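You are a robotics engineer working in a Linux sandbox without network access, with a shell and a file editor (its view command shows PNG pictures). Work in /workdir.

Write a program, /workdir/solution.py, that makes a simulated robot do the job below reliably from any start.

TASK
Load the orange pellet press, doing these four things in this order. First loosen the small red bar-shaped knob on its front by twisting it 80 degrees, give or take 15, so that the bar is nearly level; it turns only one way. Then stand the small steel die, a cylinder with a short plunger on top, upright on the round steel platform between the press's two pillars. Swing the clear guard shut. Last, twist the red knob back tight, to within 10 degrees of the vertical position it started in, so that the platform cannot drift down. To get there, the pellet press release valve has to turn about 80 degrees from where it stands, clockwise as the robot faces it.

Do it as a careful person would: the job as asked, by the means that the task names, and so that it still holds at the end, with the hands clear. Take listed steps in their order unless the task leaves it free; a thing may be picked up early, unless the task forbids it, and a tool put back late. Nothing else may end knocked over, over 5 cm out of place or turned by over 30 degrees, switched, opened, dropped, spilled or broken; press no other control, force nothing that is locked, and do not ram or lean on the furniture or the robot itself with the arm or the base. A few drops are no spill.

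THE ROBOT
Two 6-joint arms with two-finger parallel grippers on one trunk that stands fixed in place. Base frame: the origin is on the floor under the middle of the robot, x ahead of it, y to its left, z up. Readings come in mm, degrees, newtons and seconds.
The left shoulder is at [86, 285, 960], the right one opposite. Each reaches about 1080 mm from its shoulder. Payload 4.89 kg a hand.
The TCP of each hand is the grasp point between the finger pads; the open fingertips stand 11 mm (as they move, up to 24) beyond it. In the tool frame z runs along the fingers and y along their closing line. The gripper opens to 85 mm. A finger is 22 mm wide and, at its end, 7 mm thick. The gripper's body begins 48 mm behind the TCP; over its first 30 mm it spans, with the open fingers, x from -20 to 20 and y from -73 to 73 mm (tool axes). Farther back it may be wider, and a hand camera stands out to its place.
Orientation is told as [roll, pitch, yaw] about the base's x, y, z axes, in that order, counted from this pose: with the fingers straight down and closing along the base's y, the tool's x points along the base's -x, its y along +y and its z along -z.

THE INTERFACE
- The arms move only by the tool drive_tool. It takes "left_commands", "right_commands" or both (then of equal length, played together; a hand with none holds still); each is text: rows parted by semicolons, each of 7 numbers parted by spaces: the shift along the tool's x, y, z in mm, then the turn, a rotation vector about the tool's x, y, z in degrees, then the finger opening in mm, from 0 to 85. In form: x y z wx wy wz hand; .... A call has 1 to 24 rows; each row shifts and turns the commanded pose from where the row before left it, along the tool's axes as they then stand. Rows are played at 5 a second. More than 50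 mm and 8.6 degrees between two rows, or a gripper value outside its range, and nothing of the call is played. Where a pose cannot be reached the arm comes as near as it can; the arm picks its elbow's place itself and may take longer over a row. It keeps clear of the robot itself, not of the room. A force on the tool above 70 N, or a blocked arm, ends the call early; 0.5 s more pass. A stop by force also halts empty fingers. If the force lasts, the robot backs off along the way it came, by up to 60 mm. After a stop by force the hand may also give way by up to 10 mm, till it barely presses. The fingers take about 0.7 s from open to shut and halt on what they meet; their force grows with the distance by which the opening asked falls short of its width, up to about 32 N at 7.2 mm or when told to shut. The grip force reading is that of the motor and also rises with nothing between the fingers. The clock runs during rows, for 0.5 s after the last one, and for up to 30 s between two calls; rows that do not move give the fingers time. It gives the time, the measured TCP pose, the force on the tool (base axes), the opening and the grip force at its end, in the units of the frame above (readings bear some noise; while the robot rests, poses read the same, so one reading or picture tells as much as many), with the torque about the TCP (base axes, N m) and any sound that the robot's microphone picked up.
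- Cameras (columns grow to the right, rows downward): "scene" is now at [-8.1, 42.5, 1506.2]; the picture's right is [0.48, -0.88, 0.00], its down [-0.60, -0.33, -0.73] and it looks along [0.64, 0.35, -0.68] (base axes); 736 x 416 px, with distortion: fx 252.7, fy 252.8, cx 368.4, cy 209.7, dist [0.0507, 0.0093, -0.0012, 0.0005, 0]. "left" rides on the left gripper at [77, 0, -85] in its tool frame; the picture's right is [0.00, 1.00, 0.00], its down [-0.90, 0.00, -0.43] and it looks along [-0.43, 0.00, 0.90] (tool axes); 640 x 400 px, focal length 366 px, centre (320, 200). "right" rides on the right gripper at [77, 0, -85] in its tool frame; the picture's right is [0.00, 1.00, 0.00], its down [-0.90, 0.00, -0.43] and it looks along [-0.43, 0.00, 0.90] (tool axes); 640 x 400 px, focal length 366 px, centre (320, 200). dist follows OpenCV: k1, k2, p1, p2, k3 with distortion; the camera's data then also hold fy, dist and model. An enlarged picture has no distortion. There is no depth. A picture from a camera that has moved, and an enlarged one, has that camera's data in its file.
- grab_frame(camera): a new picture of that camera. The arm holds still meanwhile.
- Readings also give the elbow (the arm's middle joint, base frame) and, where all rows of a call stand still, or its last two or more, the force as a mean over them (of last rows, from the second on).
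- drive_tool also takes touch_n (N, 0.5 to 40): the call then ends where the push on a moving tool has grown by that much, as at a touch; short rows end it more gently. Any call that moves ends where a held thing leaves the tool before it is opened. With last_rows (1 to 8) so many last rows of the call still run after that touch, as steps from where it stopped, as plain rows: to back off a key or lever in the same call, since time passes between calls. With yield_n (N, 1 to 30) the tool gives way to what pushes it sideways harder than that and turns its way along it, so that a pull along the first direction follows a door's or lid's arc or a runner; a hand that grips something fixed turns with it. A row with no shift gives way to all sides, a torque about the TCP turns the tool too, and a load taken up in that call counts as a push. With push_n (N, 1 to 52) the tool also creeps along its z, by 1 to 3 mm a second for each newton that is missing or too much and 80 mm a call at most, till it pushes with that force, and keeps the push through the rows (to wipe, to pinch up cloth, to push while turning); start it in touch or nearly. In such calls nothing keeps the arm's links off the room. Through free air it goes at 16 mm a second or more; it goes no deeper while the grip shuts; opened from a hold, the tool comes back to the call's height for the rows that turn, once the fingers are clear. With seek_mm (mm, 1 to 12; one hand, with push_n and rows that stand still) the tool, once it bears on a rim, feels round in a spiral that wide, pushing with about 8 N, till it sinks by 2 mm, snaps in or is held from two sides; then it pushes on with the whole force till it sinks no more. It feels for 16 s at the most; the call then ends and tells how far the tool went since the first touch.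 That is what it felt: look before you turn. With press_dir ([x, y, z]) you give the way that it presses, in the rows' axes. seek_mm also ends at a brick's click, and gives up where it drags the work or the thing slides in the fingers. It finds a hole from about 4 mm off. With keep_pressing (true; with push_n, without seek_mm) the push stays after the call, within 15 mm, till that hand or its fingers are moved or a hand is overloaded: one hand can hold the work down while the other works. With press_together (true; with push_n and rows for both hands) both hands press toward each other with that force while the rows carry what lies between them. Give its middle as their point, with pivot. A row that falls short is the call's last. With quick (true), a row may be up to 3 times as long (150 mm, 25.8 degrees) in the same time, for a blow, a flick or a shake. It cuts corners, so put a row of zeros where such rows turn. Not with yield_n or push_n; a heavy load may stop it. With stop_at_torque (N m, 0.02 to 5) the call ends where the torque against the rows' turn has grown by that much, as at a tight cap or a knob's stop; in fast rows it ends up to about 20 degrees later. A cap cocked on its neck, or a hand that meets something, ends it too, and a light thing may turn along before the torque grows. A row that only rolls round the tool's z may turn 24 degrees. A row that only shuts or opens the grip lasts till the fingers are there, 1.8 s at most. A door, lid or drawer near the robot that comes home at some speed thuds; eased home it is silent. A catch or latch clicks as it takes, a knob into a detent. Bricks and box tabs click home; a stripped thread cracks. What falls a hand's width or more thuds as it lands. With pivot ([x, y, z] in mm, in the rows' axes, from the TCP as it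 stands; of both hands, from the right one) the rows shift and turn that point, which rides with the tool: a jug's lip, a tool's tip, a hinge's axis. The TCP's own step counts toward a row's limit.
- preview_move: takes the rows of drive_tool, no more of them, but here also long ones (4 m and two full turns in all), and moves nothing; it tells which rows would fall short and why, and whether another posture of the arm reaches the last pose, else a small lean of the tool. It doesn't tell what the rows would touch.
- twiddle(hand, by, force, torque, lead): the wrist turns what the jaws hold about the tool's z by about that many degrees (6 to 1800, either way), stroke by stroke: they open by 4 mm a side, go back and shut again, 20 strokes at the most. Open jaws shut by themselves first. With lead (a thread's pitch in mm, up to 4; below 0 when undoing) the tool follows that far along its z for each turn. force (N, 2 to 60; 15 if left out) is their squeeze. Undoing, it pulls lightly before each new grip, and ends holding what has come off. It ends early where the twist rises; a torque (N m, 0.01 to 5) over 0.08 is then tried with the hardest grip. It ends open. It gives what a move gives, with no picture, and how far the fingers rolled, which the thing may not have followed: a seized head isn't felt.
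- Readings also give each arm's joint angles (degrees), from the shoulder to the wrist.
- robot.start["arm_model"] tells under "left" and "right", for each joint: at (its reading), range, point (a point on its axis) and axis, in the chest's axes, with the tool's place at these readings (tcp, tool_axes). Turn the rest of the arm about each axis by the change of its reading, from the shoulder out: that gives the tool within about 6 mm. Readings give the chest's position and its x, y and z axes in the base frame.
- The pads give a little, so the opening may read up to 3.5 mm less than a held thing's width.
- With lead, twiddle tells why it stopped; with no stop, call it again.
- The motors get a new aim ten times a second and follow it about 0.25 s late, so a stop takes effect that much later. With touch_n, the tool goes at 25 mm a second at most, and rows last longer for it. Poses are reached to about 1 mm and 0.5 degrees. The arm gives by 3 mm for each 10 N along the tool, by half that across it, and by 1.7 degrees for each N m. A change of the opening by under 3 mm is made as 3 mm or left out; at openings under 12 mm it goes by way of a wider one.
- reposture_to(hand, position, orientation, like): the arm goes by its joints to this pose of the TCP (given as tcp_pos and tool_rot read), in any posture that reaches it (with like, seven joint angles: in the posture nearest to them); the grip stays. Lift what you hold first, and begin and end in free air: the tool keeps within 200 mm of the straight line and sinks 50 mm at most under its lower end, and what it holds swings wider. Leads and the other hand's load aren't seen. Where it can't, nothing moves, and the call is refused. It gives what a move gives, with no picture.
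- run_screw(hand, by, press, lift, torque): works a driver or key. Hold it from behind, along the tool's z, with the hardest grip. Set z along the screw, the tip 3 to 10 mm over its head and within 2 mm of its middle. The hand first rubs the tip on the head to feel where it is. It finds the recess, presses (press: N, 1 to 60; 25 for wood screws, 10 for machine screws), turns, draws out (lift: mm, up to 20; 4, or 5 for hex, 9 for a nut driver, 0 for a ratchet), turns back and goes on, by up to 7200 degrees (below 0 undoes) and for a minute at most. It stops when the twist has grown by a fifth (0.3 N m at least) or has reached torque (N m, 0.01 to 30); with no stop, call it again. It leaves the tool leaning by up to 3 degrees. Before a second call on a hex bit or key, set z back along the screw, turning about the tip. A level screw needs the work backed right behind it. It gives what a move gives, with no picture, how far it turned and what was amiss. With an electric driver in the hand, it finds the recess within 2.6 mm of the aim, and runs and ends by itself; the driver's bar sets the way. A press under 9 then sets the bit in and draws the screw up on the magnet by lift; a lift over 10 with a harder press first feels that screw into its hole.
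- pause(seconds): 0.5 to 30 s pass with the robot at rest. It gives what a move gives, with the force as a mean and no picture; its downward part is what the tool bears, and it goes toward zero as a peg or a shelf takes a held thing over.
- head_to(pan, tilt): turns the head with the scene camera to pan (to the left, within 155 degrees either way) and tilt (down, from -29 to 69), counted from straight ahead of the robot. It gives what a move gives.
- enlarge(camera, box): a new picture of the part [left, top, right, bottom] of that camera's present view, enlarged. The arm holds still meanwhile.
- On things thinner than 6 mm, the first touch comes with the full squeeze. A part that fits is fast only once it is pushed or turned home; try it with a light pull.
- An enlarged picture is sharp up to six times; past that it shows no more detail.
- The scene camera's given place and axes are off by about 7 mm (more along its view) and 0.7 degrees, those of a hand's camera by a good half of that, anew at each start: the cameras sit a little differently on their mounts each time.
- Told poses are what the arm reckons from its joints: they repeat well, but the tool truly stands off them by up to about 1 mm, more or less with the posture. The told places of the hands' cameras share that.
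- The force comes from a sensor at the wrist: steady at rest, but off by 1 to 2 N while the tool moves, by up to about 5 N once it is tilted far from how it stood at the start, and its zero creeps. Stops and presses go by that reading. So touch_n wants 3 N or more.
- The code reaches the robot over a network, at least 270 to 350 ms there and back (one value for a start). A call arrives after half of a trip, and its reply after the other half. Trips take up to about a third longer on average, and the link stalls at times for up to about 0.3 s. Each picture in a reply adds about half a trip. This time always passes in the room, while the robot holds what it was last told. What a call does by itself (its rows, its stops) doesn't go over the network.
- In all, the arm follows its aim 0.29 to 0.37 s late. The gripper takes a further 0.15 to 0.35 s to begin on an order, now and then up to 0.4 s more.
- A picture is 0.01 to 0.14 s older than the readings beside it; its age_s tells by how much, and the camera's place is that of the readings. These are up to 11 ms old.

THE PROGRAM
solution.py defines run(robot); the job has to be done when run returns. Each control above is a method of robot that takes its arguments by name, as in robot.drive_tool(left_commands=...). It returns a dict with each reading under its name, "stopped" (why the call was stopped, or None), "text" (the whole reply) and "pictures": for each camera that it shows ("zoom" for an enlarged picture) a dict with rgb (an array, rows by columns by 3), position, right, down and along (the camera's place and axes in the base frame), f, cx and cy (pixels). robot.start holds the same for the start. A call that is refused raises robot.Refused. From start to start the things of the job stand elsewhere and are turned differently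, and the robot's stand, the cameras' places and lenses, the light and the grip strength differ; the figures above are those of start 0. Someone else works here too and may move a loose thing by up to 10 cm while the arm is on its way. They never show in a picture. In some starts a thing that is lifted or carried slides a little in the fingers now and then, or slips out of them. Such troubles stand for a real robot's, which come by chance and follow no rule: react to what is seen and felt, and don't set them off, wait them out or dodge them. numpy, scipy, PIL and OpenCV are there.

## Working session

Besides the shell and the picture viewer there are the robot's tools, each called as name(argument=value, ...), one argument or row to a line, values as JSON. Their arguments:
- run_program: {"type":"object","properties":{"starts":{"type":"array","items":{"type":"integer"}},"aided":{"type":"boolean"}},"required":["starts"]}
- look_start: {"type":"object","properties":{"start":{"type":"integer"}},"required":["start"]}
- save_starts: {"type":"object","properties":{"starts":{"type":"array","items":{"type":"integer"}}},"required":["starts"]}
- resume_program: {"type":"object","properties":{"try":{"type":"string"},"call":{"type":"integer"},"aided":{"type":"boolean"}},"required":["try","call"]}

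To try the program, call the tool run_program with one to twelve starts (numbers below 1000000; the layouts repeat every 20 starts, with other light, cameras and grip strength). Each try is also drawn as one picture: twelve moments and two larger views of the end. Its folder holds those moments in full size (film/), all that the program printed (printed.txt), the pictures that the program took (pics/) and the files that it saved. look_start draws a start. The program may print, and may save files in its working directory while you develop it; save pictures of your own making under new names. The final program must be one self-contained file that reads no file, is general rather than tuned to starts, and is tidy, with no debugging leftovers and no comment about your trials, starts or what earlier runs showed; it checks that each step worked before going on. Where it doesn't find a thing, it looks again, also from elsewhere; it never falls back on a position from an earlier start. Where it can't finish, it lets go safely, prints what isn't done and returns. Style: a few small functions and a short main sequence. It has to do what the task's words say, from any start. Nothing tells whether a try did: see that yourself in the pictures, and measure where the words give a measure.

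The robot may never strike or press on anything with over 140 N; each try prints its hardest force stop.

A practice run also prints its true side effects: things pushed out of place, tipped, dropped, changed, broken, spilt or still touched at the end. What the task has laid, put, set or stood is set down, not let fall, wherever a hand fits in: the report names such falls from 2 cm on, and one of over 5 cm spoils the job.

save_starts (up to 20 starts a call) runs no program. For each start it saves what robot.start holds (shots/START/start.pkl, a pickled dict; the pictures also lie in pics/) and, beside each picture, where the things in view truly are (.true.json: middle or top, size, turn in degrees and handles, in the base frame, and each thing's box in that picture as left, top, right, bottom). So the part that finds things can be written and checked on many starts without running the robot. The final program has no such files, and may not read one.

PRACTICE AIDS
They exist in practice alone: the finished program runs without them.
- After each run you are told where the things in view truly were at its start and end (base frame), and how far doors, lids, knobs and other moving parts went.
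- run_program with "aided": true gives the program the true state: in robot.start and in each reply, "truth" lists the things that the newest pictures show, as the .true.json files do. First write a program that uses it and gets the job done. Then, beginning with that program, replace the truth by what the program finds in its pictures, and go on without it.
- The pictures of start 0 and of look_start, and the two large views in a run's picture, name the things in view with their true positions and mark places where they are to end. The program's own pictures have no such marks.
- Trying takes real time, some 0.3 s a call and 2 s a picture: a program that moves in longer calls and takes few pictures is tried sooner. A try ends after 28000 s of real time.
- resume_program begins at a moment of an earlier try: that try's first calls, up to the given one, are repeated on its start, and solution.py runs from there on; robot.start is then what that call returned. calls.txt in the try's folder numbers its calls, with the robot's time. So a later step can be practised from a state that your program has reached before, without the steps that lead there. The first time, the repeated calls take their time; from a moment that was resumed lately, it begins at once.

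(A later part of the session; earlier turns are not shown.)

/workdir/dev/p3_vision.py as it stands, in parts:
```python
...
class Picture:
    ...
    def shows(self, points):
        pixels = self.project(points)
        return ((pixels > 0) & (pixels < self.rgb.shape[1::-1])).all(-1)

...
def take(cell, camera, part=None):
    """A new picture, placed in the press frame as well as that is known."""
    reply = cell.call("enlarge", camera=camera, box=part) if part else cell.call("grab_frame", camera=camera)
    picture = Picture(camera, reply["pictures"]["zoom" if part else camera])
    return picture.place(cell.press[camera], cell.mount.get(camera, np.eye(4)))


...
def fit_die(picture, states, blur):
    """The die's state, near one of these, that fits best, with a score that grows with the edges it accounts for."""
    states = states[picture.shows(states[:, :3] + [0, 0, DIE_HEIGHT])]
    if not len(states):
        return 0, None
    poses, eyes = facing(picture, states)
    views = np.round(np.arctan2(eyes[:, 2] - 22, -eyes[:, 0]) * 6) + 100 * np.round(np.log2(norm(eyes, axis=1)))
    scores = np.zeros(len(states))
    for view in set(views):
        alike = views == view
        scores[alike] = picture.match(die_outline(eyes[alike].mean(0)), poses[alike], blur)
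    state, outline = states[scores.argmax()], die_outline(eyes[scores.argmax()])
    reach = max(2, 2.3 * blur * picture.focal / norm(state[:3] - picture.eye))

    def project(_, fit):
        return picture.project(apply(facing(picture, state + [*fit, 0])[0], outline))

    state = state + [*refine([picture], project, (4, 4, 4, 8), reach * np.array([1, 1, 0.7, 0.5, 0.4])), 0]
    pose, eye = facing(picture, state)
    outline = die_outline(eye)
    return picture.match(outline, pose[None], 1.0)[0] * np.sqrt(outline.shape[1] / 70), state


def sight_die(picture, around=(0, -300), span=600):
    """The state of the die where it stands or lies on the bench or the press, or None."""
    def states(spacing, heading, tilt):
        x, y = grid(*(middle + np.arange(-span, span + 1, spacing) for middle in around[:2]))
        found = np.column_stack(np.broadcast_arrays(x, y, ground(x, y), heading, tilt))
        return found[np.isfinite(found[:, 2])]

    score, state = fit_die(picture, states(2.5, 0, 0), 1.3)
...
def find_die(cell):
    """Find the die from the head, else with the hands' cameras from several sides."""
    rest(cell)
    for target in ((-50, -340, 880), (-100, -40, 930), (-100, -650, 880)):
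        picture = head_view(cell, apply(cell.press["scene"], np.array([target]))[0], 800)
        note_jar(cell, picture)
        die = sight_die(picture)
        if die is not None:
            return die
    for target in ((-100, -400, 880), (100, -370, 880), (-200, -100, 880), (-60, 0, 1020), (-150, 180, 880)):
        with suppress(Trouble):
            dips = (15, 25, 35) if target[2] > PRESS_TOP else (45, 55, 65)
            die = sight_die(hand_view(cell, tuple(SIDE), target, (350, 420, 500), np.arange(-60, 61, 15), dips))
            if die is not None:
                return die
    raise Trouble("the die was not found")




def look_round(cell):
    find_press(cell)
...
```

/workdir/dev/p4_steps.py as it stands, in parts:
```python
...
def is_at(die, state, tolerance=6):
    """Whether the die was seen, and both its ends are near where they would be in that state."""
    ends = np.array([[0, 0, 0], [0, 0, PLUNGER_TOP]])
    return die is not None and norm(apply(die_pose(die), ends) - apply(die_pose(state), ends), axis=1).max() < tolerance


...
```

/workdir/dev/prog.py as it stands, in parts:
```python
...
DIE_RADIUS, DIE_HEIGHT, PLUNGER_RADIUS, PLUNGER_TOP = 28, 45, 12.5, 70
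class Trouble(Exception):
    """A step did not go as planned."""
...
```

```bash
cd /workdir/dev; cat p4_steps.py; cat hooks.py; cat build.sh
```

```text
# ---------------------------------------------------------------- the valve

def valve_path(angles, lean, slant, roll):
    """Tool poses that hold the bar at these angles, with the fingertips just short of its wider stem.

    The hand leans along the bar, and slants down a little so that the fingers' links clear the bench.
    """
    lean, slant, roll = (np.asarray(value)[..., None] for value in (lean, slant, roll))
    depth = 8 * np.cos(np.radians(lean)) - 5 * np.sin(np.radians(lean)) - 2.5
    return (shift(*VALVE_AT) @ spin(Y, slant) @ spin(X, angles) @ aim(0, lean - slant) @ spin(Z, roll)
            @ shift(z=depth - fingertip(12)))


def read_valve(picture):
    return read_angle(picture, valve_pose, np.arange(-10, 101, 1), VALVE_BAR, 4, 2, 0.45)


def plan_twist(cell, start, goal):
    lean, slant, roll = grid(np.arange(10, 61, 5), (4, 7, 10, 14), (0, 180))
    arcs = valve_path(np.linspace(start, goal, 9), lean, slant, roll)
    paths = np.concatenate([arcs[:, :1] @ shift(z=[-50, -25]), arcs, arcs[:, -1:] @ shift(z=[-25, -50])], 1)
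    return choose(cell, paths, 30, lean / 40 + (slant > 10), skip=["valve"])


def twist_valve(cell, start, goal):
    """Grip the bar, turn it and let go; returns the angle that it is then seen at."""
    plan = plan_twist(cell, start, goal)
    hand, path = plan.hand, plan.path
    go_to(cell, hand, plan.flip, path[0], 30)
    try:
        cell.move(hand, path[1:3], step=5, touch_n=8)
        width = cell.grip(hand, 0)
        if not 7 < width < 20:
            raise Trouble(f"the fingers shut to {width} mm, not on the valve's bar")
        cell.move(hand, cell.tool(hand) @ inv(path[2]) @ path[3:-2], turn=4)
    finally:
        cell.grip(hand, 30)
        cell.move(hand, [cell.tool(hand) @ shift(z=-50)], step=20)
    return read_valve(take(cell, hand))


def look_at_valve(cell):
    for dips in ((25, 35), (45, 55), (15, 20)):
        with suppress(Trouble):
            angle = read_valve(hand_view(cell, cell.surveyed, VALVE_AT, (250, 320, 400), np.arange(-40, 41, 10), dips))
            if angle is not None:
                return angle
    raise Trouble("the valve's bar is not seen")


def set_valve(cell, goal, tolerance):
    """Turn the bar to the goal; what it lags behind the fingers is added to the next twist."""
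    lag = 0
    for _ in range(5):
        try:
            angle = twist_valve(cell, cell.valve, goal + lag)
            if angle is not None:
                lag = np.clip(lag + goal - angle, -12, 12)
        except Trouble as trouble:
            print(f"Trying the valve again: {trouble}")
            angle = None
        cell.valve = look_at_valve(cell) if angle is None else angle
        if abs(cell.valve - goal) <= tolerance:
            return
    raise Trouble("the valve does not get to its angle")


# ---------------------------------------------------------------- the die

STAND_OFF = 85
HEADINGS = np.arange(-174, 175, 6)
DIPS, ROLLS = grid((-60, -45, -30, -15, 0, 8, 12, 16, 20, 25, 30, 36, 42, 46, 49, 52, 56, 62, 72, 84), (0, 180))
# the tool in the die's frame, with the fingers round its body above the middle
GRIPS = shift(z=31 + 6 * np.sin(np.radians(2 * DIPS))) @ aim(0, DIPS) @ spin(Z, ROLLS) @ shift(z=-2 - abs(DIPS) / 7)
PLATFORM = np.array([0, 0, PLATFORM_TOP, 0, 0])
STOPOVERS = np.array([(-88, y, PRESS_TOP, 0, 0) for y in (-45, -100, -155, 10)]
                     + [(x, y, BENCH_TOP, 0, 0) for x, y in ((-220, -150), (-220, -260), (-100, -300))])
LYING_STOPOVERS = np.array([(*place, BENCH_TOP, heading, 90) for place in ((-220, -270), (-90, -340))
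                            for heading in (-130, 180, 130)])
Carry = namedtuple("Carry", "hand flip grip heading target way")


def turned(die, headings):
    """The states from which the die can be taken: standing, it is alike from all sides; lying, only from its own."""
    states = np.tile(die, (*np.shape(headings), 1)).astype(float)
    states[..., 3] = die[3] if die[4] else headings
    return states


def clear_of(die):
    """The state in the free, just before the die goes to its place or after it has left it."""
    return die + {PLATFORM_TOP: [-88, 0, 14, 0, 0], PRESS_TOP: [0, 0, 34, 0, 0], BENCH_TOP: [0, 0, 25, 0, 0]}[die[2]]


def grips_at(cell, die, hand, flip):
    """For each of the grips and headings: the cost of taking or leaving the die so, then the joint angles."""
    headings = HEADINGS[:1] if die[4] else HEADINGS
    held, free = ((die_pose(turned(state, headings)) @ GRIPS[:, None]).reshape(-1, 1, 4, 4)
                  for state in (die, clear_of(die)))
    paths = np.concatenate([held @ shift(z=[-STAND_OFF, -40, 0]), free], 1)
    joints, cost = path_costs(cell, hand, flip, paths, 80, skip=["die"])
    grip, heading = grid(range(len(GRIPS)), headings)
    cost += ROLLS[grip] / 90 + (8 if die[4] else BLOCKED * (DIPS[grip] < 5))
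    if die[2] == PLATFORM_TOP:
        cost += np.abs(heading) / 60 + BLOCKED * ((DIPS > 16) | (ROLLS > 0))[grip]
    table = np.column_stack([cost, np.nan_to_num(joints[:, -1])]).reshape(len(GRIPS), len(headings), 7)
    return np.broadcast_to(table, (len(GRIPS), len(HEADINGS), 7))


def carry_way(cell, hand, flip, grip, start, end):
    """Tool poses that carry the die between two states, low over the bench and never beyond its edge."""
    def risk_of(states):
        joints = solve_joints(hand, flip, cell.press[hand] @ die_pose(states) @ grip)
        risk = cell.risk(hand, joints, 56, skip=["die"], load=np.append((inv(grip) @ [0, 0, 28, 1])[:3], 36))
        if len(states) > 2:
            risk[1:] += BLOCKED * (np.abs(np.diff(joints, axis=0)).max(-1) > 20)
            risk += np.nan_to_num(states[:, 2] - ground(*states.T[:2])).clip(0) / 500
        return risk + BLOCKED * (states[:, 0] < min(BENCH[0][0] + 60, start[0]))

    end = end - [0, 0, 0, 360 * round((end[3] - start[3]) / 360), 0]
    straight = np.linspace(start, end, 30)
    gaps = gaps_to_solids(straight[:, :4] * [1, 1, 0, 0] + [0, 0, 900, 60], [FIXTURES["body"]])
    corners = np.array([start, *[straight[max(0, np.argmax(gaps < 0) - 1)]] * 2, end])
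    corners[1:3, 2] = start[2], end[2]
    step = np.array([20, 20, 20, 5, 5 if start[4] > end[4] else 1e-3])
    return die_pose(trace(route(cell.rng, corners, step, risk_of), step)) @ grip


def plan_carry(cell, die):
    """Plan the next leg of the die's way: onto the platform if one grip allows it, else to a stopover."""
    arms = list(itertools.product(SIDE, (-1, 1)))
    places = [die, PLATFORM, *(place for place in STOPOVERS if norm(place - die) > 30)]
    if die[4]:
        places += [die * [1, 1, 1, 0, 0], *(place for place in LYING_STOPOVERS if norm(place - die) > 30)]
    grips = np.array([[grips_at(cell, place, *arm) for arm in arms] for place in places], np.float32)
    best = grips[1:, ..., 0].min(-1)
    legs = (best[:, None] + best[None]).min((2, 3)) + 1
    onward = np.append(0, (legs[1:] + np.append(0, legs[1:, 0])).min(1))
    taking, leaving = grips[0, ..., :, None, :], grips[1:, ..., None, :, :]
    swing = np.abs(taking[..., 1:] - leaving[..., 1:]).max(-1) / 100
    totals = taking[..., 0] + leaving[..., 0] + swing ** 3 + onward[:, None, None, None, None]
    for _ in range(12):
        place, arm, grip, *ends = np.unravel_index(totals.argmin(), totals.shape)
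        if totals.min() >= BLOCKED:
            break
        start, end = (turned(clear_of(at), HEADINGS[i]) for at, i in zip((die, places[place + 1]), ends))
        with suppress(Trouble):
            way = carry_way(cell, *arms[arm], GRIPS[grip], start, end)
            return Carry(*arms[arm], GRIPS[grip], start[3], places[place + 1], way)
        totals[:, arm] += 0.5
        totals[place, arm] += 0.5
        totals[place, arm, grip] = BLOCKED
    raise Trouble("no grip takes the die any nearer to the platform")


def is_at(die, state, tolerance=6):
    """Whether the die was seen, and both its ends are near where they would be in that state."""
    ends = np.array([[0, 0, 0], [0, 0, PLUNGER_TOP]])
    return die is not None and norm(apply(die_pose(die), ends) - apply(die_pose(state), ends), axis=1).max() < tolerance


def holds_die(cell, hand):
    return cell.opening[hand] == 0 and abs(cell.now[f"{hand}_grip_width"] - 2 * DIE_RADIUS) < 5


def held_die(cell, hand, grip, target):
    """The place under the held die, which is turned as for the target, as the camera sees it now."""
    expected = cell.tool(hand) @ inv(grip)
    slid = np.column_stack(grid(np.arange(-16, 17, 2), (-3, 0, 3), np.arange(-20, 13, 2)))
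    foot = die_pose(target)[:3, 3] - target[:3]
    states = np.column_stack([apply(expected, slid) - foot, np.tile(target[3:], (len(slid), 1))])
    score, die = fit_die(take(cell, hand), states, 1.3)
    if not holds_die(cell, hand):
        raise Trouble("the die is no longer in the fingers")
    return die[:3] if score > SURE else expected[:3, 3] - foot


def pick_up(cell, hand, die, grasp):
    cell.move(hand, [grasp @ shift(z=-55)], step=20)
    cell.move(hand, [grasp], step=5, touch_n=6)
    if not is_at(sight_die(take(cell, hand), die, 20), die, 8):
        raise Trouble("the die is not between the fingers")
    width = cell.grip(hand, 0)
    if not holds_die(cell, hand):
        raise Trouble(f"the fingers shut to {width} mm, not on the die")


def touch_down(cell, hand, depth):
    """Lower the die until it bears on what is under it."""
    if not cell.drive(hand, [shift(z=-depth) @ cell.tool(hand)], step=1.0, touch_n=4):
        raise Trouble("nothing was felt under the die")


def set_down(cell, hand, grip, target):
    """Put the held die on the target. Under the anvil there is little room, so the platform's rim is felt first."""
    on_platform = target[2] == PLATFORM_TOP
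    offset = target[:3] + ([-44, 0, 9] if on_platform else [0, 0, 9]) - held_die(cell, hand, grip, target)
    cell.move(hand, [shift(z=max(offset[2], 0)) @ cell.tool(hand), shift(*offset) @ cell.tool(hand)], step=12)
    touch_down(cell, hand, 22)
    if on_platform:
        inward = target[:2] - held_die(cell, hand, grip, target)[:2]
        raised = shift(z=3.5) @ cell.tool(hand)
        cell.move(hand, [raised], step=2)
        if cell.drive(hand, [shift(*inward) @ raised], step=3, touch_n=8):
            cell.move(hand, [shift(x=-44) @ raised], step=8)
            raise Trouble("the die did not go in under the anvil")
        touch_down(cell, hand, 10)


def move_die(cell, die):
    """One leg of the die's way. Returns where the die is then seen, or None if the hand's camera has lost it."""
    note_die(cell, die)
    plan = plan_carry(cell, die)
    hand = plan.hand
    go_to(cell, hand, plan.flip, die_pose(turned(die, plan.heading)) @ plan.grip @ shift(z=-STAND_OFF), 80)
    seen = sight_die(take(cell, hand), die, 140)
    if not is_at(seen, die):
        return seen
    try:
        pick_up(cell, hand, seen, die_pose(turned(seen, plan.heading)) @ plan.grip)
        cell.move(hand, [shift(z=3) @ cell.tool(hand), *plan.way], step=22, turn=6)
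        set_down(cell, hand, plan.grip, plan.target)
        note_die(cell, plan.target)
    except Trouble as trouble:
        print(f"Looking for the die again: {trouble}")
        if holds_die(cell, hand):
            cell.drive(hand, [shift(z=-190) @ cell.tool(hand)], step=3, touch_n=4)
    cell.grip(hand, 80)
    here = cell.tool(hand)[:3, 3]
    withdraw(cell, hand, STAND_OFF)
    return sight_die(take(cell, hand), here, 160)


def load_die(cell):
    die = find_die(cell)
    for _ in range(14):
        try:
            die = move_die(cell, die)
        except Trouble as trouble:
            print(f"Trying the die again: {trouble}")
            die = None
        if is_at(die, PLATFORM, 7):
            note_die(cell, die)
            return
        if die is None:
            cell.things.pop("die", None)
            die = find_die(cell)
    raise Trouble("the die does not get onto the platform")


# ---------------------------------------------------------------- the guard

def guard_path(angles, dip, first, last):
    """Tool poses whose shut fingertips bear on the pane's outside, turning from one heading to another."""
    dip, first, last = (np.asarray(value)[..., None] for value in (dip, first, last))
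    tips = (guard_pose(angles) @ [-11, -170, 1082, 1])[:, :3]
    return shift(*tips.T) @ aim(last + (first - last) * angles / GUARD_OPEN, dip) @ shift(z=4 - fingertip(0))


def read_guard(cell):
    for dips in ((30, 40), (15, 25), (50, 60)):
        with suppress(Trouble):
            picture = hand_view(cell, cell.surveyed, (-130, 20, 1040), (380, 450), np.arange(-30, 51, 10), dips)
            angle = read_angle(picture, guard_pose, np.arange(-2, 116, 0.5), GUARD_PANE, 0.5, 6, 0.4)
            if angle is not None:
                note_guard(cell, angle)
                return angle
    raise Trouble("the guard is not seen")


def push_guard(cell, start, force):
    """Swing the guard round with the shut fingertips and press it home."""
    dip, first, last = grid((30, 40, 50, 60), np.arange(-80, -29, 10), np.arange(-30, 31, 10))
    arcs = guard_path(np.linspace(start + 20, 4, 17), dip, first, last)
    paths = np.concatenate([shift(z=60) @ arcs[:, :1], arcs], 1)
    plan = choose(cell, paths, 0, dip / 100 + np.abs(last) / 100, skip=["guard"])
    hand, path = plan.hand, plan.path
    go_to(cell, hand, plan.flip, path[0], 0)
    try:
        cell.move(hand, path[1:], step=14, turn=4)
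        cell.drive(hand, [shift(x=22) @ path[-1]], step=1.5, touch_n=force)
    finally:
        note_guard(cell, 0)
        withdraw(cell, hand, 70)


def shut_guard(cell):
    angle = read_guard(cell)
    for force in (10, 25, 40):
        try:
            push_guard(cell, angle, force)
        except Trouble as trouble:
            print(f"Trying the guard again: {trouble}")
        angle = read_guard(cell)
        if angle < 2:
            return
    raise Trouble(f"the guard stays {angle} degrees open")


# ---------------------------------------------------------------- the job

def run(robot):
    cell = Cell(robot)
    steps = [("find the press and the die", lambda: look_round(cell)),
             ("loosen the valve", lambda: set_valve(cell, VALVE_LOOSE, 6)),
             ("stand the die on the platform", lambda: load_die(cell)),
             ("shut the guard", lambda: shut_guard(cell)),
             ("tighten the valve", lambda: set_valve(cell, VALVE_TIGHT, 4)),
             ("clear the hands", lambda: rest(cell))]
    for done, (name, step) in enumerate(steps):
        try:
            step()
        except Trouble as trouble:
            print(f"Stopped: {trouble}. Not done: {', '.join(name for name, _ in steps[done:])}.")
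            with suppress(Trouble):
                rest(cell)
            return
    print("The press is loaded.")


# ---- development hooks
import pickle, time, sys, traceback
np.set_printoptions(precision=1, suppress=True, linewidth=250)
_LOG = []; _PICS = []; _T = {}
def _log(*a): _LOG.append(" ".join(str(x) for x in a))
def _wrap(name, show=lambda a, r: r):
    f = globals()[name]
    def g(*a, **k):
        t = time.process_time()
        try: r = f(*a, **k)
        except Trouble as e: _log("  !", name, "TROUBLE", e); raise
        _log("  >", name, show(a, r), f"cpu {time.process_time() - t:.1f}"); return r
    globals()[name] = g
def _pp(T): return np.r_[T[:2, 3], np.degrees(np.arctan2(T[1, 0], T[0, 0]))].round(2).tolist()
_wrap("fit_press", lambda a, r: (r, a[1][0].camera, r and _pp(a[0].press[a[1][0].camera]), r and a[0].mount[a[1][0].camera][:3, 3]))
_wrap("choose", lambda a, r: (round(float(r.cost), 2), r.hand, r.flip, r.path[0][:3, 2].round(2).tolist(), r.joints[0]))
_wrap("plan_carry", lambda a, r: (a[1], r.hand, r.flip, (lambda k: (int(DIPS[k]), int(ROLLS[k])))(np.abs(GRIPS - r.grip).sum((1, 2)).argmin()), int(r.heading), r.target, len(r.way)))
_wrap("sight_die"); _wrap("read_angle"); _wrap("held_die"); _wrap("route", lambda a, r: (len(trace(r, a[2])), round(float(a[3](trace(r, a[2])).max()), 2)))
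_match = Picture.match
def _m(s, o, p, b):
    r = _match(s, o, p, b); _T["last"] = r.max(); _T["top"] = max(_T.get("top", 0), r.max()); return r
Picture.match = _m
_l0 = _log
def _log(*a):
    if len(a) > 1 and isinstance(a[1], str) and a[1] in ("fit_press", "sight_die", "held_die", "read_angle"): a = a + (f"score last {_T.get('last', 0):.2f} top {_T.get('top', 0):.2f}",); _T.clear()
    _l0(*a)
_call = Cell.call
def _c(s, control, **k):
    r = _call(s, control, **k); n = s.now
    if control == "drive_tool":
        h = "left" if "left_commands" in k else "right"; T = s.tool(h)
        extra = [l for l in r["text"].split("\n") if not l.startswith(("time", "left_", "right_", "chest", "head", "truth", "left joints", "right joints", "stopped"))]
        _log(f"{n['time']:.1f} {h[0]} x{k[h + '_commands'].count(';') + 1}", {a: b for a, b in k.items() if "commands" not in a} or "", T[:3, 3], "F", s.press[h][:3, :3].T @ n[h + "_contact_force"], "T", n[h + "_torque"], "w", n[h + "_grip_width"], n[h + "_finger_force"], (r["stopped"] or "")[:75], extra or "")
    elif control == "reposture_to":
        h = k["hand"]; extra = [l for l in r["text"].split("\n") if not l.startswith(("time", "left_", "right_", "chest", "head", "truth", "left joints", "right joints"))]
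        _log(f"{n['time']:.1f} {h[0]} rep", s.joints(h), "err", np.abs(s.joints(h) - np.delete(k["like"], 2)).max().round(1), extra or "")
    elif "pictures" in r and r["pictures"]:
        cam = k["camera"]; data = list(r["pictures"].values())[0]
        _PICS.append(dict(camera=cam, data={**data, "rgb": cv2.imencode(".png", data["rgb"])[1]}, press=s.press.get(cam), mount=s.mount.get(cam), truth=r.get("truth"), where=[f.name for f in traceback.extract_stack()][-7:], now={a: b for a, b in n.items() if a not in ("pictures", "text", "arm_model")}))
        tr = r.get("truth") or []; tr = tr["things"] if isinstance(tr, dict) else tr; out = {}
        for t in tr:
            if t["name"] == "filled pellet die" and cam in s.press: out["die"] = (apply(inv(s.press[cam]), np.array([t["centre"]]))[0] - [0, 0, 22], t.get("tilt"))
            if t["name"].endswith(("valve", "guard")): out[t["name"][-5:]] = t["now"]
        _log(f"{n['time']:.1f} pic#{len(_PICS) - 1} {cam}", out or "")
    return r
Cell.call = _c
_run = run
def run(robot):
    if robot.start["time"] > 1:
        robot.start["pictures"] = robot.grab_frame(camera="scene")["pictures"]; sv = set_valve
        def skip(cell, goal, tol):
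            if goal > 40: cell.valve = 79
            else: sv(cell, goal, tol)
        globals()["set_valve"] = skip
    try: _run(robot)
    finally:
        open("log.txt", "w").write("\n".join(_LOG) + "\n"); pickle.dump(_PICS, open("pics.pkl", "wb"))
#!/bin/bash
cd /workdir/dev; cat p0_head.py p1_geometry.py p2_arm.py p3_vision.py p4_steps.py > prog.py
if [ "$1" = final ]; then cp prog.py ../solution.py; else cat prog.py hooks.py > ../solution.py; fi
```

```bash
cd /workdir/dev; python - <<'E'
s=open('p3_vision.py').read()
old="""    states = states[picture.shows(states[:, :3] + [0, 0, DIE_HEIGHT])]
"""
new="""    tops = states[:, :3] + [0, 0, DIE_HEIGHT]
    states = states[picture.shows(tops) & (norm(tops - picture.eye, axis=1) > 75)]
"""
assert old in s
s=s.replace(old,new)
s=s.replace("""    raise Trouble("the die was not found")




def""","""    raise Trouble("the die was not found")


def""")
open('p3_vision.py','w').write(s)
E
./build.sh; cat t_die.py; ls ../runs; export OMP_NUM_THREADS=1; time python t_die.py ../runs/020* ../runs/018_start210
```

```text
import sys,os,glob,time
from ov import *
import prog
_f=prog.fit_die; sc=[]
def f(*a): r=_f(*a); sc.append(r[0]); return r
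prog.fit_die=f
for run in sys.argv[1:]:
    run=os.path.basename(run); P=load(run); out=[]
    for k,p in enumerate(P[:26]):
        w=p.info['where']; sc.clear(); t0=time.time()
        if not ({'find_die','move_die','pick_up','held_die'}&set(w)) or 'survey' in w: continue
        n=p.info['now']
        if 'held_die' in w:
            c=Cell.__new__(Cell); c.now=n; c.press={p.camera:p.info['press']}; c.opening={p.camera:0}; T=c.tool(p.camera); dip=-np.degrees(np.arcsin(T[2,2])); g=GRIPS[(np.abs(DIPS-dip)+ROLLS).argmin()]
            prog.take=lambda *a:p
            try: d=held_die(c,p.camera,g,PLATFORM); out.append(f"{k}H {(d-(T@inv(g))[:3,3]).round().astype(int).tolist()} {sc[0]:.2f}")
            except Trouble: pass
            continue
        if p.camera=='scene' or 'find_die' in w: d=sight_die(p)
        else: c=apply(inv(p.info['press']),np.array([n[p.camera+'_tcp_pos']]))[0]; d=sight_die(p,c,180)
        t=f"{k}{p.camera[0]} {None if d is None else (d if d[4] else d[:2]).round().astype(int).tolist()} {sc[0]:.2f}"+(f" lying {max(sc[1:]):.2f} {time.time()-t0:.0f}s" if len(sc)>1 else '')
        out.append(t)
    print(run,'; '.join(out),flush=True)
002_start0
003_start0
004_start9
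005_start9
006_start0
006_start20
006_start40
007_start3
008_start3
009_start3
010_start3
011_start3
012_start0
012_start1
012_start2
012_start5
015_start0
015_start1
015_start101
015_start16
015_start2
015_start9
016_start101
017_start204
017_start205
017_start206
017_start207
017_start208
017_start221
018_start210
018_start211
018_start212
018_start213
018_start225
018_start241
019_start210
020_start210
020_start210 2s [-213, -103, 850, 26, 90] 0.33 lying 0.54 10s; 6s [-213, -103, 850, 26, 90] 0.31 lying 0.54 9s; 10r [-210, -102, 850, 25, 90] 0.18 lying 0.52 3s; 11r [-209, -102, 850, 28, 90] 0.15 lying 0.52 3s; 12H [0, 0, 0] 0.19; 13r [-217, -272, 850, 129, 90] 0.28 lying 0.55 3s; 14r [-218, -272, 850, 129, 90] 0.25 lying 0.73 3s; 15r [-217, -274, 850, -50, 90] 0.24 lying 0.52 4s; 16r [-218, -271, 850, 129, 90] 0.26 lying 0.72 3s; 17r [-218, -271, 850, 129, 90] 0.23 lying 0.72 3s; 18r [-217, -273, 850, 129, 90] 0.16 lying 0.56 4s; 19r [-218, -272, 850, 130, 90] 0.20 lying 0.69 3s; 20r [-216, -272, 850, 129, 90] 0.28 lying 0.55 3s; 21r [-218, -271, 850, 130, 90] 0.26 lying 0.75 3s; 22r [-216, -272, 850, 129, 90] 0.23 lying 0.58 3s; 23r [-218, -272, 850, 129, 90] 0.26 lying 0.75 3s; 24r [-216, -272, 850, 129, 90] 0.27 lying 0.60 3s; 25r [-218, -272, 850, 129, 90] 0.27 lying 0.73 3s
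018_start210 2s [61, -434] 0.76; 7s [61, -434] 0.75; 11r [64, -432] 0.85; 12r [64, -431] 0.61; 13r [28, -347] 0.79; 14r [28, -347] 0.85; 15r [28, -347] 0.60; 16r [-211, -101, 850, 29, 90] 0.26 lying 0.61 3s; 17s [-213, -104, 850, 27, 90] 0.31 lying 0.53 10s; 18s [-213, -102, 850, 26, 90] 0.22 lying 0.51 9s; 19s None 0.25 lying 0.42 7s; 20r None 0.26 lying 0.41 8s; 21r None 0.22 lying 0.31 7s; 22l [-211, -102, 850, 27, 90] 0.26 lying 0.54 4s; 23l [376, -146, 850, 82, 90] 0.33 lying 0.50 10s; 24l [-212, -101, 850, 26, 90] 0.26 lying 0.60 4s
real	2m9.781s
user	2m3.650s
sys	0m4.016s
```

```bash
cd /workdir/dev; cat show.py; cat ov.py; python show.py 020_start210 14 15 18 20; cp /tmp/show.png /tmp/s1.png; python show.py 018_start210 19 20 23 24; grep -n "plan_carry\|TROUBLE" ../runs/020_start210/log.txt | head -30
```

```text
"""show.py run idx[:x0,y0,x1,y1] ... -> /tmp/show.png"""
import sys, pickle, cv2, numpy as np
run=sys.argv[1]; P=pickle.load(open(f'/workdir/runs/{run}/pics.pkl','rb')); ims=[]
for a in sys.argv[2:]:
    i,*b=a.split(':'); im=cv2.imdecode(P[int(i)]['data']['rgb'],1)[...,::-1]
    if b:
        x0,y0,x1,y1=map(int,b[0].split(',')); im=im[y0:y1,x0:x1]
    s=min(640/im.shape[1],400/im.shape[0]); im=cv2.resize(im,None,fx=s,fy=s,interpolation=cv2.INTER_CUBIC)
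    c=np.zeros((400,640,3),np.uint8); c[:im.shape[0],:im.shape[1]]=im[:400,:640]; cv2.putText(c,i,(5,20),0,0.7,(0,255,255),2); ims.append(c)
if len(ims)%2 and len(ims)>1: ims.append(0*ims[0])
cv2.imwrite('/tmp/show.png',np.vstack([np.hstack(ims[i:i+2]) for i in range(0,len(ims),2)]))
import sys, pickle
from prog import *
np.set_printoptions(precision=1, suppress=True, linewidth=220)
def load(run):
    out=[]
    P=pickle.load(open(f'/workdir/runs/{run}/pics.pkl','rb'))
    last={p['camera']:p for p in P}
    for p in P:
        d=dict(p['data']); d['rgb']=cv2.imdecode(d['rgb'],1); pic=Picture(p['camera'],d); l=last[p['camera']]
        pic.place(l['press'] if l['press'] is not None else np.eye(4), l['mount'] if l['mount'] is not None else np.eye(4)); pic.info=p; out.append(pic)
    return out
def draw(pic,boxes=(),pts=(),s=2):
    im=cv2.resize(pic.rgb[...,::-1],None,fx=s,fy=s,interpolation=cv2.INTER_CUBIC)
    px=lambda p: tuple(np.round((pic.project(np.array([p],float))[0]+.5)*s-.5).astype(int).tolist())
    for pose,lo,hi,*_ in boxes:
        c=np.array([lo,hi],float)
        for ax in range(3):
            for i in (0,1):
                for j in (0,1):
                    a=c[0].copy(); a[(ax+1)%3]=c[i,(ax+1)%3]; a[(ax+2)%3]=c[j,(ax+2)%3]; b=a.copy(); b[ax]=c[1,ax]
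                    a,b=apply(pose,np.array([a,b]))
                    if min(apply(inv(pic.pose),np.array([a,b]))[:,2])>20: cv2.line(im,px(a),px(b),(0,255,0),1)
    for p in pts: cv2.circle(im,px(p),1,(0,255,255),-1)
    return im
def ray(pic,u,v,s=1):
    return pic.eye, pic.pose[:3,:3]@[*((np.array([u,v])+.5)/s-.5-pic.centre)/pic.focal,1]
def hit(pic,u,v,axis,val,s=1):
    o,d=ray(pic,u,v,s); return o+d*(val-o[axis])/d[axis]
39:  > plan_carry (array([-213.2, -102.7,  850. ,   26.2,   90. ]), 'right', 1, (-15, 180), 26, array([-220, -270,  850,  130,   90]), 26) cpu 8.0
86:  > plan_carry (array([-216.9, -271.6,  850. ,  128.8,   90. ]), 'right', 1, (36, 0), 128, array([-88, -45, 970,   0,   0]), 47) cpu 8.7
103:  > plan_carry (array([-218.1, -271.2,  850. ,  129.5,   90. ]), 'right', 1, (36, 0), 129, array([-88, -45, 970,   0,   0]), 42) cpu 9.7
115:  > plan_carry (array([-218.4, -270.9,  850. ,  -51.6,   90. ]), 'right', 1, (16, 0), -51, array([  0,   0, 998,   0,   0]), 49) cpu 9.5
124:  > plan_carry (array([-216.2, -271.9,  850. ,  129.1,   90. ]), 'right', 1, (36, 0), 129, array([-88, -45, 970,   0,   0]), 44) cpu 8.6
139:  > plan_carry (array([-217.9, -271.8,  850. ,  -51.5,   90. ]), 'right', 1, (16, 0), -51, array([  0,   0, 998,   0,   0]), 37) cpu 8.2
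152:  > plan_carry (array([-216.4, -272. ,  850. ,  129.3,   90. ]), 'right', 1, (36, 0), 129, array([-88, -45, 970,   0,   0]), 44) cpu 9.8
165:  > plan_carry (array([-217.4, -272. ,  850. ,  -51.5,   90. ]), 'right', 1, (16, 0), -51, array([  0,   0, 998,   0,   0]), 33) cpu 9.5
176:  > plan_carry (array([-216.2, -272.3,  850. ,  129.3,   90. ]), 'right', 1, (36, 0), 129, array([-88, -45, 970,   0,   0]), 49) cpu 8.1
187:  > plan_carry (array([-217.4, -272.2,  850. ,  -51.5,   90. ]), 'right', 1, (16, 0), -51, array([  0,   0, 998,   0,   0]), 39) cpu 7.8
198:  > plan_carry (array([-216.4, -272.2,  850. ,  127.9,   90. ]), 'right', 1, (36, 0), 127, array([-88, -45, 970,   0,   0]), 57) cpu 8.9
208:  > plan_carry (array([-217.3, -271.9,  850. ,  -51.5,   90. ]), 'right', 1, (16, 0), -51, array([  0,   0, 998,   0,   0]), 36) cpu 8.4
222:  > plan_carry (array([-216.4, -272.1,  850. ,  129.2,   90. ]), 'right', 1, (36, 0), 129, array([-88, -45, 970,   0,   0]), 35) cpu 7.9
232:  > plan_carry (array([-217.6, -271.9,  850. ,  -51.5,   90. ]), 'right', 1, (16, 0), -51, array([  0,   0, 998,   0,   0]), 34) cpu 7.5
```

View /tmp/s1.png

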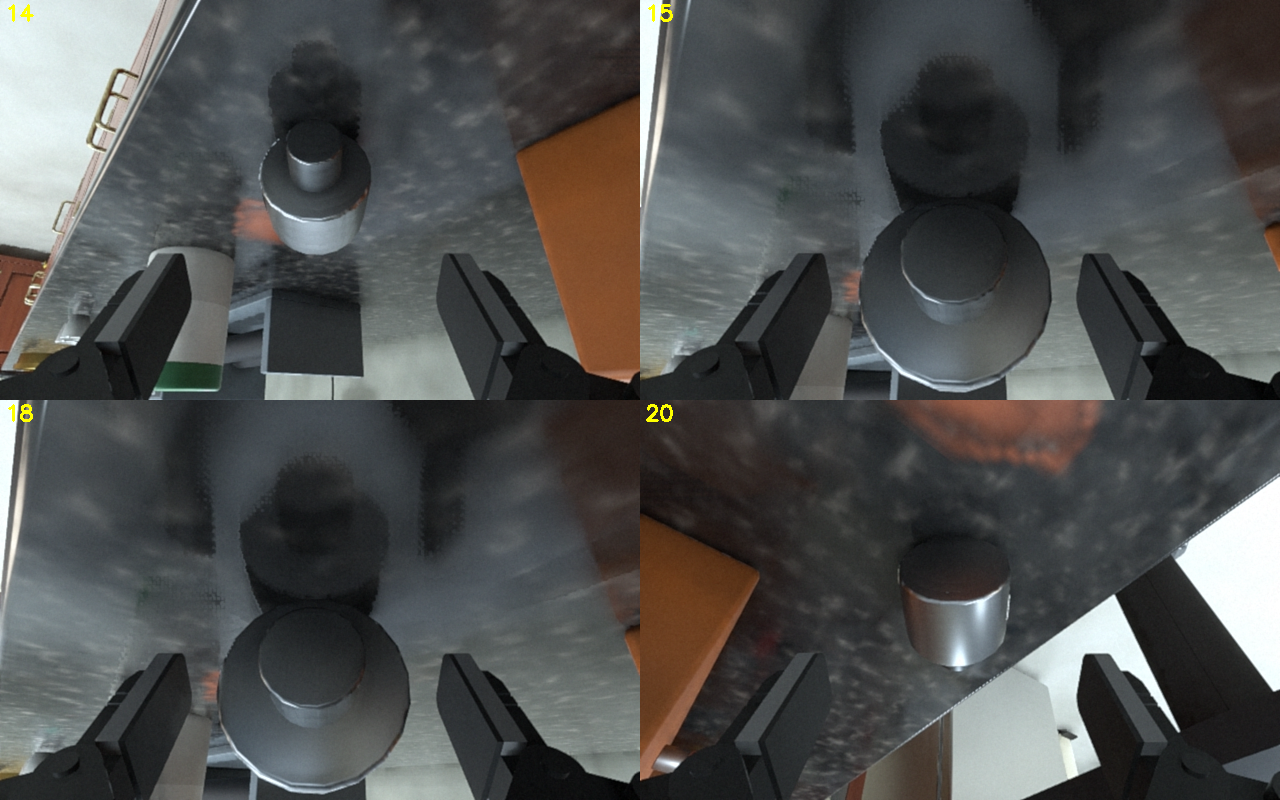

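View /tmp/show.png

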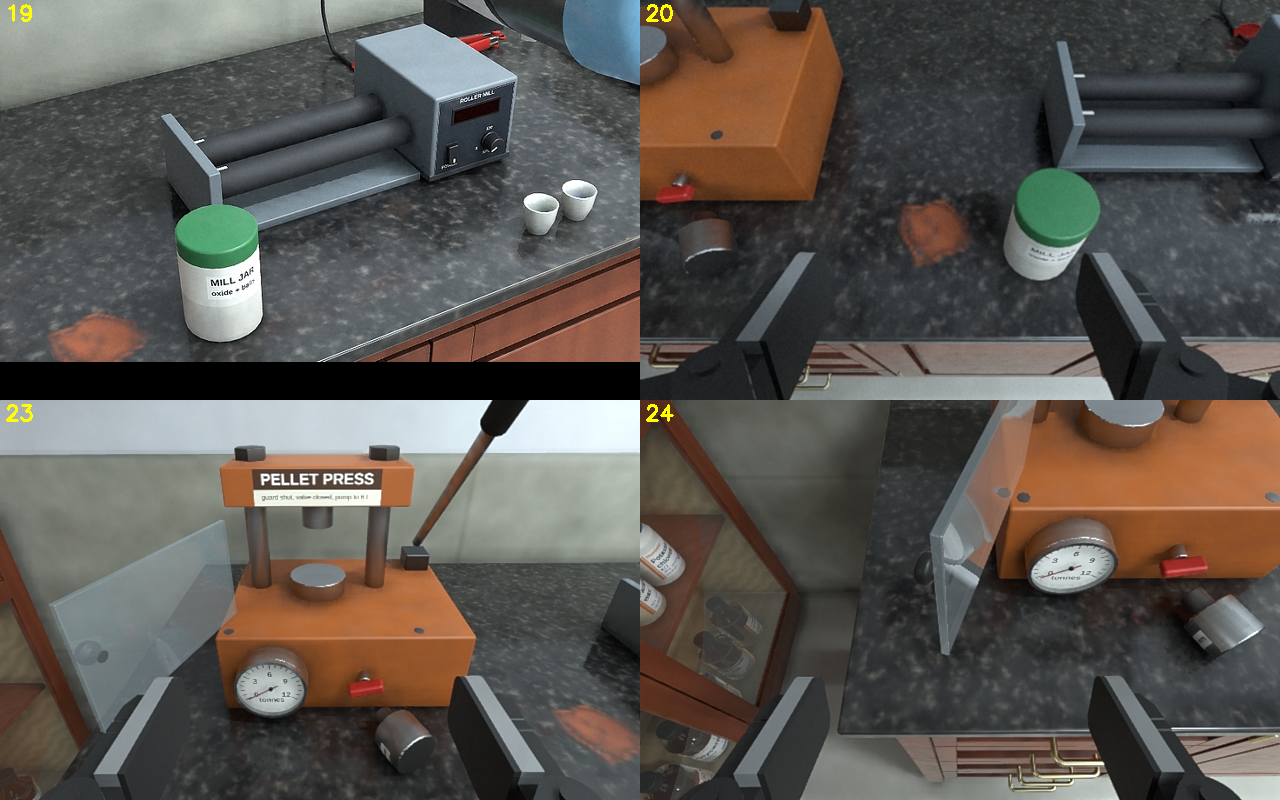

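```bash
cd /workdir/dev; python - <<'E'
s=open('p4_steps.py').read()
old="""    if not is_at(sight_die(take(cell, hand), die, 20), die, 8):
"""
new="""    seen = sight_die(take(cell, hand), die, 20)
    if seen is None or norm(seen[:2] - die[:2]) > 8:
"""
assert old in s
s=s.replace(old,new)
open('p4_steps.py','w').write(s)
s=open('p3_vision.py').read()
old="""        return found[np.isfinite(found[:, 2])]
"""
new="""        return found[np.isfinite(found[:, 2]) & (x < 280)]
"""
assert old in s
s=s.replace(old,new)
open('p3_vision.py','w').write(s)
E
./build.sh
```

```text
(no output)
```

resume_program(
  try="runs/018_start210",
  call=84,
)

```text
start 210: the program ran to its end; ended at 601 s after 154 calls; force stops 0; side effects: die tipped; picture: runs/021_start210/film.png
truly, at the start (base frame, mm): pellet press release valve middle [749.0, 140.0, 910.0], turned to 0.0 degrees (shut 0.0, open 90.0); filled pellet die middle [963.0, -233.0, 872.0], turned -123.0 degrees; pellet press ram top [900.0, 200.0, 998.0], turned -90.0 degrees; pellet press guard middle [720.0, 353.0, 1040.0], turned to 110.0 degrees (shut 0.0, open 110.0)
truly, at the end (base frame, mm): pellet press release valve middle [749.0, 140.0, 910.0], turned to 78.3 degrees (shut 0.0, open 90.0); filled pellet die middle [690.0, 99.0, 878.0], turned 117.0 degrees; pellet press ram top [900.0, 200.0, 998.0], turned -90.0 degrees; pellet press guard middle [720.0, 353.0, 1040.0], turned to 110.0 degrees (shut 0.0, open 110.0)
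truly, parts that move: pellet press release valve turns from 0 (shut) to 90 (open) degrees: 0 at the start, 0 to 78.3 on the way, 78.3 at the end; pellet press guard turns from 0 (shut) to 110 (open) degrees: 110 at the start, 110 to 110 on the way, 110 at the end; pellet press pump lever turns from 0 (shut) to 32 (open) degrees: -0 at the start, -0 to -0 on the way, -0 at the end; die plunger slides from 0 (shut) to 4 (open) mm: 1.4 at the start, 1.4 to 1.4 on the way, 1.4 at the end; pellet press ram slides from 0 (shut) to 16 (open) mm: -0 at the start, -0 to -0 on the way, -0 at the end; pellet press gauge needle turns from 0 (shut) to 245 (open) degrees: -0 at the start, -0 to -0 on the way, -0 at the end; powder bench first top drawer slides from 0 (shut) to 370 (open) mm: 0 at the start, 0 to 0 on the way, 0 at the end; powder bench first upper drawer slides from 0 (shut) to 370 (open) mm: 0 at the start, 0 to 0 on the way, 0 at the end
Looking for the die again: the die is not between the fingers
Looking for the die again: the die is not between the fingers
Looking for the die again: the die is not between the fingers
Looking for the die again: the die is not between the fingers
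Looking for the die again: the die is not between the fingers
Looking for the die again: the die is not between the fingers
Looking for the die again: the die is not between the fingers
Looking for the die again: the die is not between the fingers
Looking for the die again: the die is not between the fingers
Looking for the die again: the die is not between the fingers
Looking for the die again: the die is not between the fingers
Looking for the die again: the die is not between the fingers
Looking for the die again: the die is not between the fingers
Looking for the die again: the die is not between the fingers
Stopped: the die does not get onto the platform. Not done: stand the die on the platform, shut the guard, tighten the valve, clear the hands.
```

```bash
cd /workdir/dev; grep -v " rep " ../runs/021_start210/log.txt | cut -c1-220 | sed -n 1,50p; python show.py 021_start210 10 11 12 13
```

```text
154.5 pic#0 scene 
157.3 pic#1 scene 
  > fit_press (True, 'scene', [901.24, 205.19, 0.38], array([0.4, 0.7, 2.9])) cpu 1.8 score last 0.40 top 0.40
  > route (58, 0.06) cpu 0.0
172.4 pic#2 scene 
  > sight_die [-212.4 -102.5  850.    26.7   90. ] cpu 7.4 score last 0.26 top 0.57
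  > choose (0.07, 'left', -1, [0.84, -0.0, -0.54], array([  18.6,    7.8,   66.9,  -49.3, -105.9,   10.5])) cpu 0.0
  > route (22, 0.02) cpu 0.0
185.4 pic#3 left 
  > choose (0.15, 'left', -1, [0.99, -0.0, -0.15], array([  26.7,  -10.4,  114. ,    4.1, -116.8,    4.3])) cpu 0.0
  > route (22, 0.01) cpu 0.0
191.3 pic#4 left 
  > choose (0.16, 'left', -1, [0.84, -0.35, -0.41], array([ -2. ,  -6.3, 101.7, -21.1, -67.8, -74.7])) cpu 0.0
  > route (22, 0.01) cpu 0.0
196.9 pic#5 left 
  > fit_press (True, 'left', [902.1, 199.32, -0.07], array([ 1.1, -4. ,  3.6])) cpu 0.3 score last 0.61 top 0.70
  > route (16, 0.02) cpu 0.0
204.0 pic#6 scene 
  > sight_die [-212.2 -102.5  850.    27.4   90. ] cpu 7.5 score last 0.30 top 0.58
  > route (43, 1.57) cpu 0.1
  > plan_carry (array([-212.2, -102.5,  850. ,   27.4,   90. ]), 'left', 1, (8, 180), 27, array([ -88, -155,  970,    0,    0]), 43) cpu 8.7
223.1 l x3  [-415.5  159.1 1338.9] F [-0.3 -2.9  2. ] T [0.03, 0.23, 0.47] w 80.0 0.1  
  > route (49, 0.41) cpu 0.0
233.7 pic#7 left 
  > sight_die [-213.6 -100.7  850.    26.5   90. ] cpu 2.1 score last 0.21 top 0.62
237.7 l x2  [-197.5  -92.3  935.8] F [ 0.5 -0.3 -0.7] T [0.03, 0.1, 0.01] w 80.0 0.1  
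241.0 l x12 {'touch_n': 6} [-204.7  -96.   881.1] F [ 0.2 -0.3 -0.2] T [0.01, 0.06, 0.01] w 80.0 0.1  
241.0 pic#8 left 
  > sight_die None cpu 1.7 score last 0.14 top 0.34
244.8 l x3  [-204.7  -95.9  881.2] F [ 0.1 -0.2 -0.2] T [0.02, 0.04, 0.02] w 80.0 0.1  
246.7 l x5  [-194.5  -90.2  964.8] F [ 0.9 -0.4 -0.9] T [0.04, 0.17, -0.02] w 80.0 0.1  
246.7 pic#9 left 
  > sight_die [-213.5 -100.8  850.    26.5   90. ] cpu 2.2 score last 0.13 top 0.57
  > route (39, 1.5) cpu 0.2
  > plan_carry (array([-213.5, -100.8,  850. ,   26.5,   90. ]), 'left', 1, (8, 180), 26, array([ -88, -155,  970,    0,    0]), 39) cpu 8.3
246.7 pic#10 left 
  > sight_die [-213.8 -100.3  850.    26.6   90. ] cpu 2.3 score last 0.24 top 0.58
262.1 l x2  [-196.5  -92.9  936.3] F [ 0.2 -0.1 -0.3] T [0.02, 0.05, 0.01] w 80.0 0.0  
265.4 l x12 {'touch_n': 6} [-204.7  -94.7  881.6] F [ 0.2 -0.5 -0.5] T [0.07, 0.07, 0.0] w 80.0 0.2  
265.4 pic#11 left 
  > sight_die None cpu 1.4 score last 0.15 top 0.34
268.9 l x3  [-204.7  -94.7  881.7] F [ 0.1 -0.4 -0.3] T [0.06, 0.06, 0.0] w 80.0 0.0  
271.0 l x5  [-193.3  -89.7  965.8] F [ 0.6 -0.2 -0.7] T [0.03, 0.12, -0.03] w 80.0 0.1  
271.0 pic#12 left 
  > sight_die [-212.  -103.3  850.    26.3   90. ] cpu 1.8 score last 0.22 top 0.49
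  > route (32, 1.59) cpu 0.1
  > plan_carry (array([-212. , -103.3,  850. ,   26.3,   90. ]), 'left', 1, (8, 180), 26, array([ -88, -155,  970,    0,    0]), 32) cpu 7.3
271.0 pic#13 left 
  > sight_die [-212.1 -103.2  850.    26.6   90. ] cpu 1.8 score last 0.16 top 0.49
284.4 l x2  [-196.2  -95.1  935.5] F [ 0.2 -0.2 -0.3] T [0.0, 0.07, 0.01] w 80.0 0.0  
```

View /tmp/show.png

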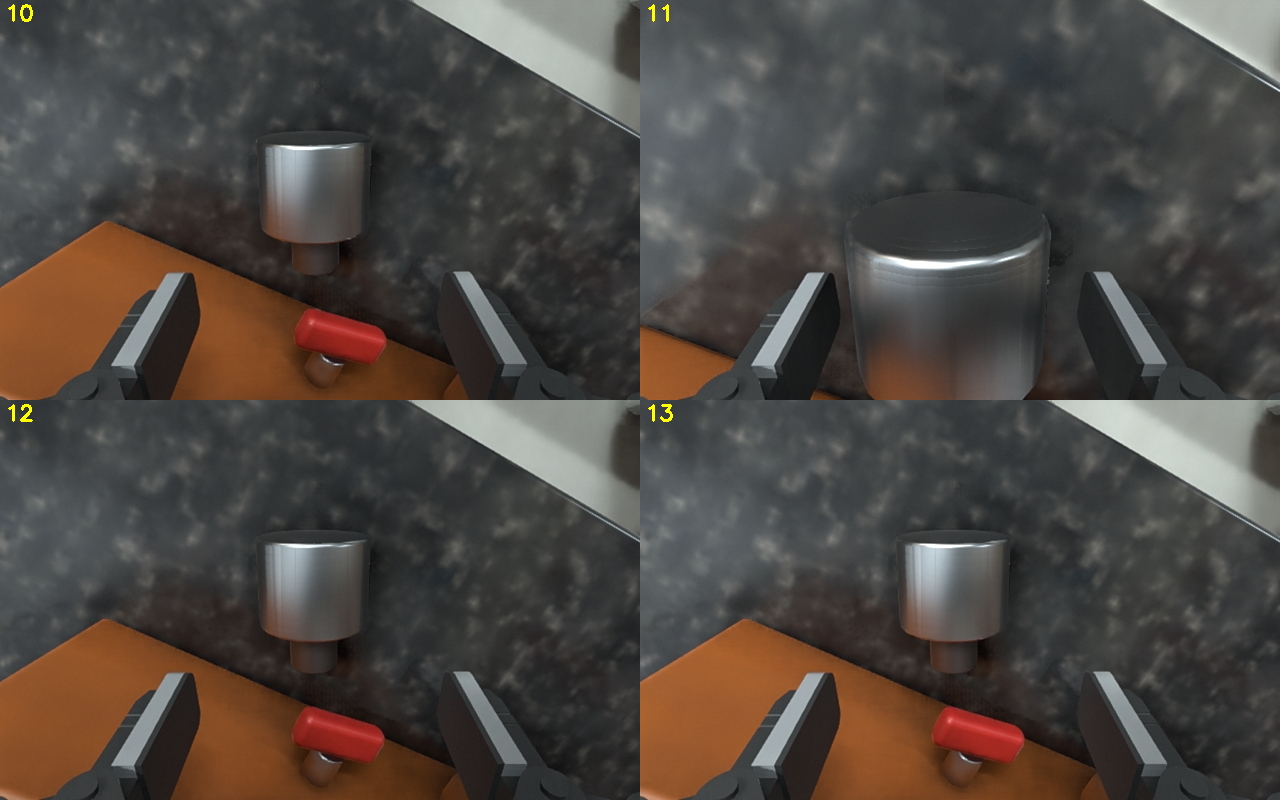

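```bash
cd /workdir/dev; python - <<'E'
s=open('p4_steps.py').read()
old="""    seen = sight_die(take(cell, hand), die, 20)
    if seen is None or norm(seen[:2] - die[:2]) > 8:
        raise Trouble("the die is not between the fingers")
"""
new="""    seen = sight_die(take(cell, hand), die, 60)
    if seen is not None and norm(seen[:2] - die[:2]) > 8:
        raise Trouble("the die has been moved")
"""
assert old in s
s=s.replace(old,new)
open('p4_steps.py','w').write(s)
E
./build.sh
```

```text
(no output)
```

resume_program(
  try="runs/018_start210",
  call=84,
)

```text
start 210: the program ran to its end; ended at 1189 s after 342 calls; force stops 0; side effects: die tipped; picture: runs/022_start210/film.png
truly, at the start (base frame, mm): pellet press release valve middle [749.0, 140.0, 910.0], turned to 0.0 degrees (shut 0.0, open 90.0); filled pellet die middle [963.0, -233.0, 872.0], turned -123.0 degrees; pellet press ram top [900.0, 200.0, 998.0], turned -90.0 degrees; pellet press guard middle [720.0, 353.0, 1040.0], turned to 110.0 degrees (shut 0.0, open 110.0)
truly, at the end (base frame, mm): pellet press release valve middle [749.0, 140.0, 910.0], turned to 78.3 degrees (shut 0.0, open 90.0); filled pellet die middle [799.0, 190.0, 1005.0], turned 30.0 degrees; pellet press ram top [900.0, 200.0, 998.0], turned -90.0 degrees; pellet press guard middle [720.0, 353.0, 1040.0], turned to 110.0 degrees (shut 0.0, open 110.0)
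truly, parts that move: pellet press release valve turns from 0 (shut) to 90 (open) degrees: 0 at the start, 0 to 78.3 on the way, 78.3 at the end; pellet press guard turns from 0 (shut) to 110 (open) degrees: 110 at the start, 110 to 110 on the way, 110 at the end; pellet press pump lever turns from 0 (shut) to 32 (open) degrees: -0 at the start, -0 to -0 on the way, -0 at the end; die plunger slides from 0 (shut) to 4 (open) mm: 1.4 at the start, 1.4 to 1.6 on the way, 1.6 at the end; pellet press ram slides from 0 (shut) to 16 (open) mm: -0 at the start, -0 to -0 on the way, -0 at the end; pellet press gauge needle turns from 0 (shut) to 245 (open) degrees: -0 at the start, -0 to -0 on the way, -0 at the end; powder bench first top drawer slides from 0 (shut) to 370 (open) mm: 0 at the start, 0 to 0 on the way, 0 at the end; powder bench first upper drawer slides from 0 (shut) to 370 (open) mm: 0 at the start, 0 to 0 on the way, 0 at the end
Looking for the die again: the left hand was stopped: stopped in row 14 (left hand): the held thing left the tool; the commanded pose is now the measured one
Trying the die again: no grip takes the die any nearer to the platform
Trying the die again: no grip takes the die any nearer to the platform
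Trying the die again: no grip takes the die any nearer to the platform
Trying the die again: no grip takes the die any nearer to the platform
Trying the die again: no grip takes the die any nearer to the platform
Trying the die again: no grip takes the die any nearer to the platform
Trying the die again: no grip takes the die any nearer to the platform
Trying the die again: no grip takes the die any nearer to the platform
Trying the die again: no grip takes the die any nearer to the platform
Trying the die again: no grip takes the die any nearer to the platform
Stopped: the die does not get onto the platform. Not done: stand the die on the platform, shut the guard, tighten the valve, clear the hands.
```

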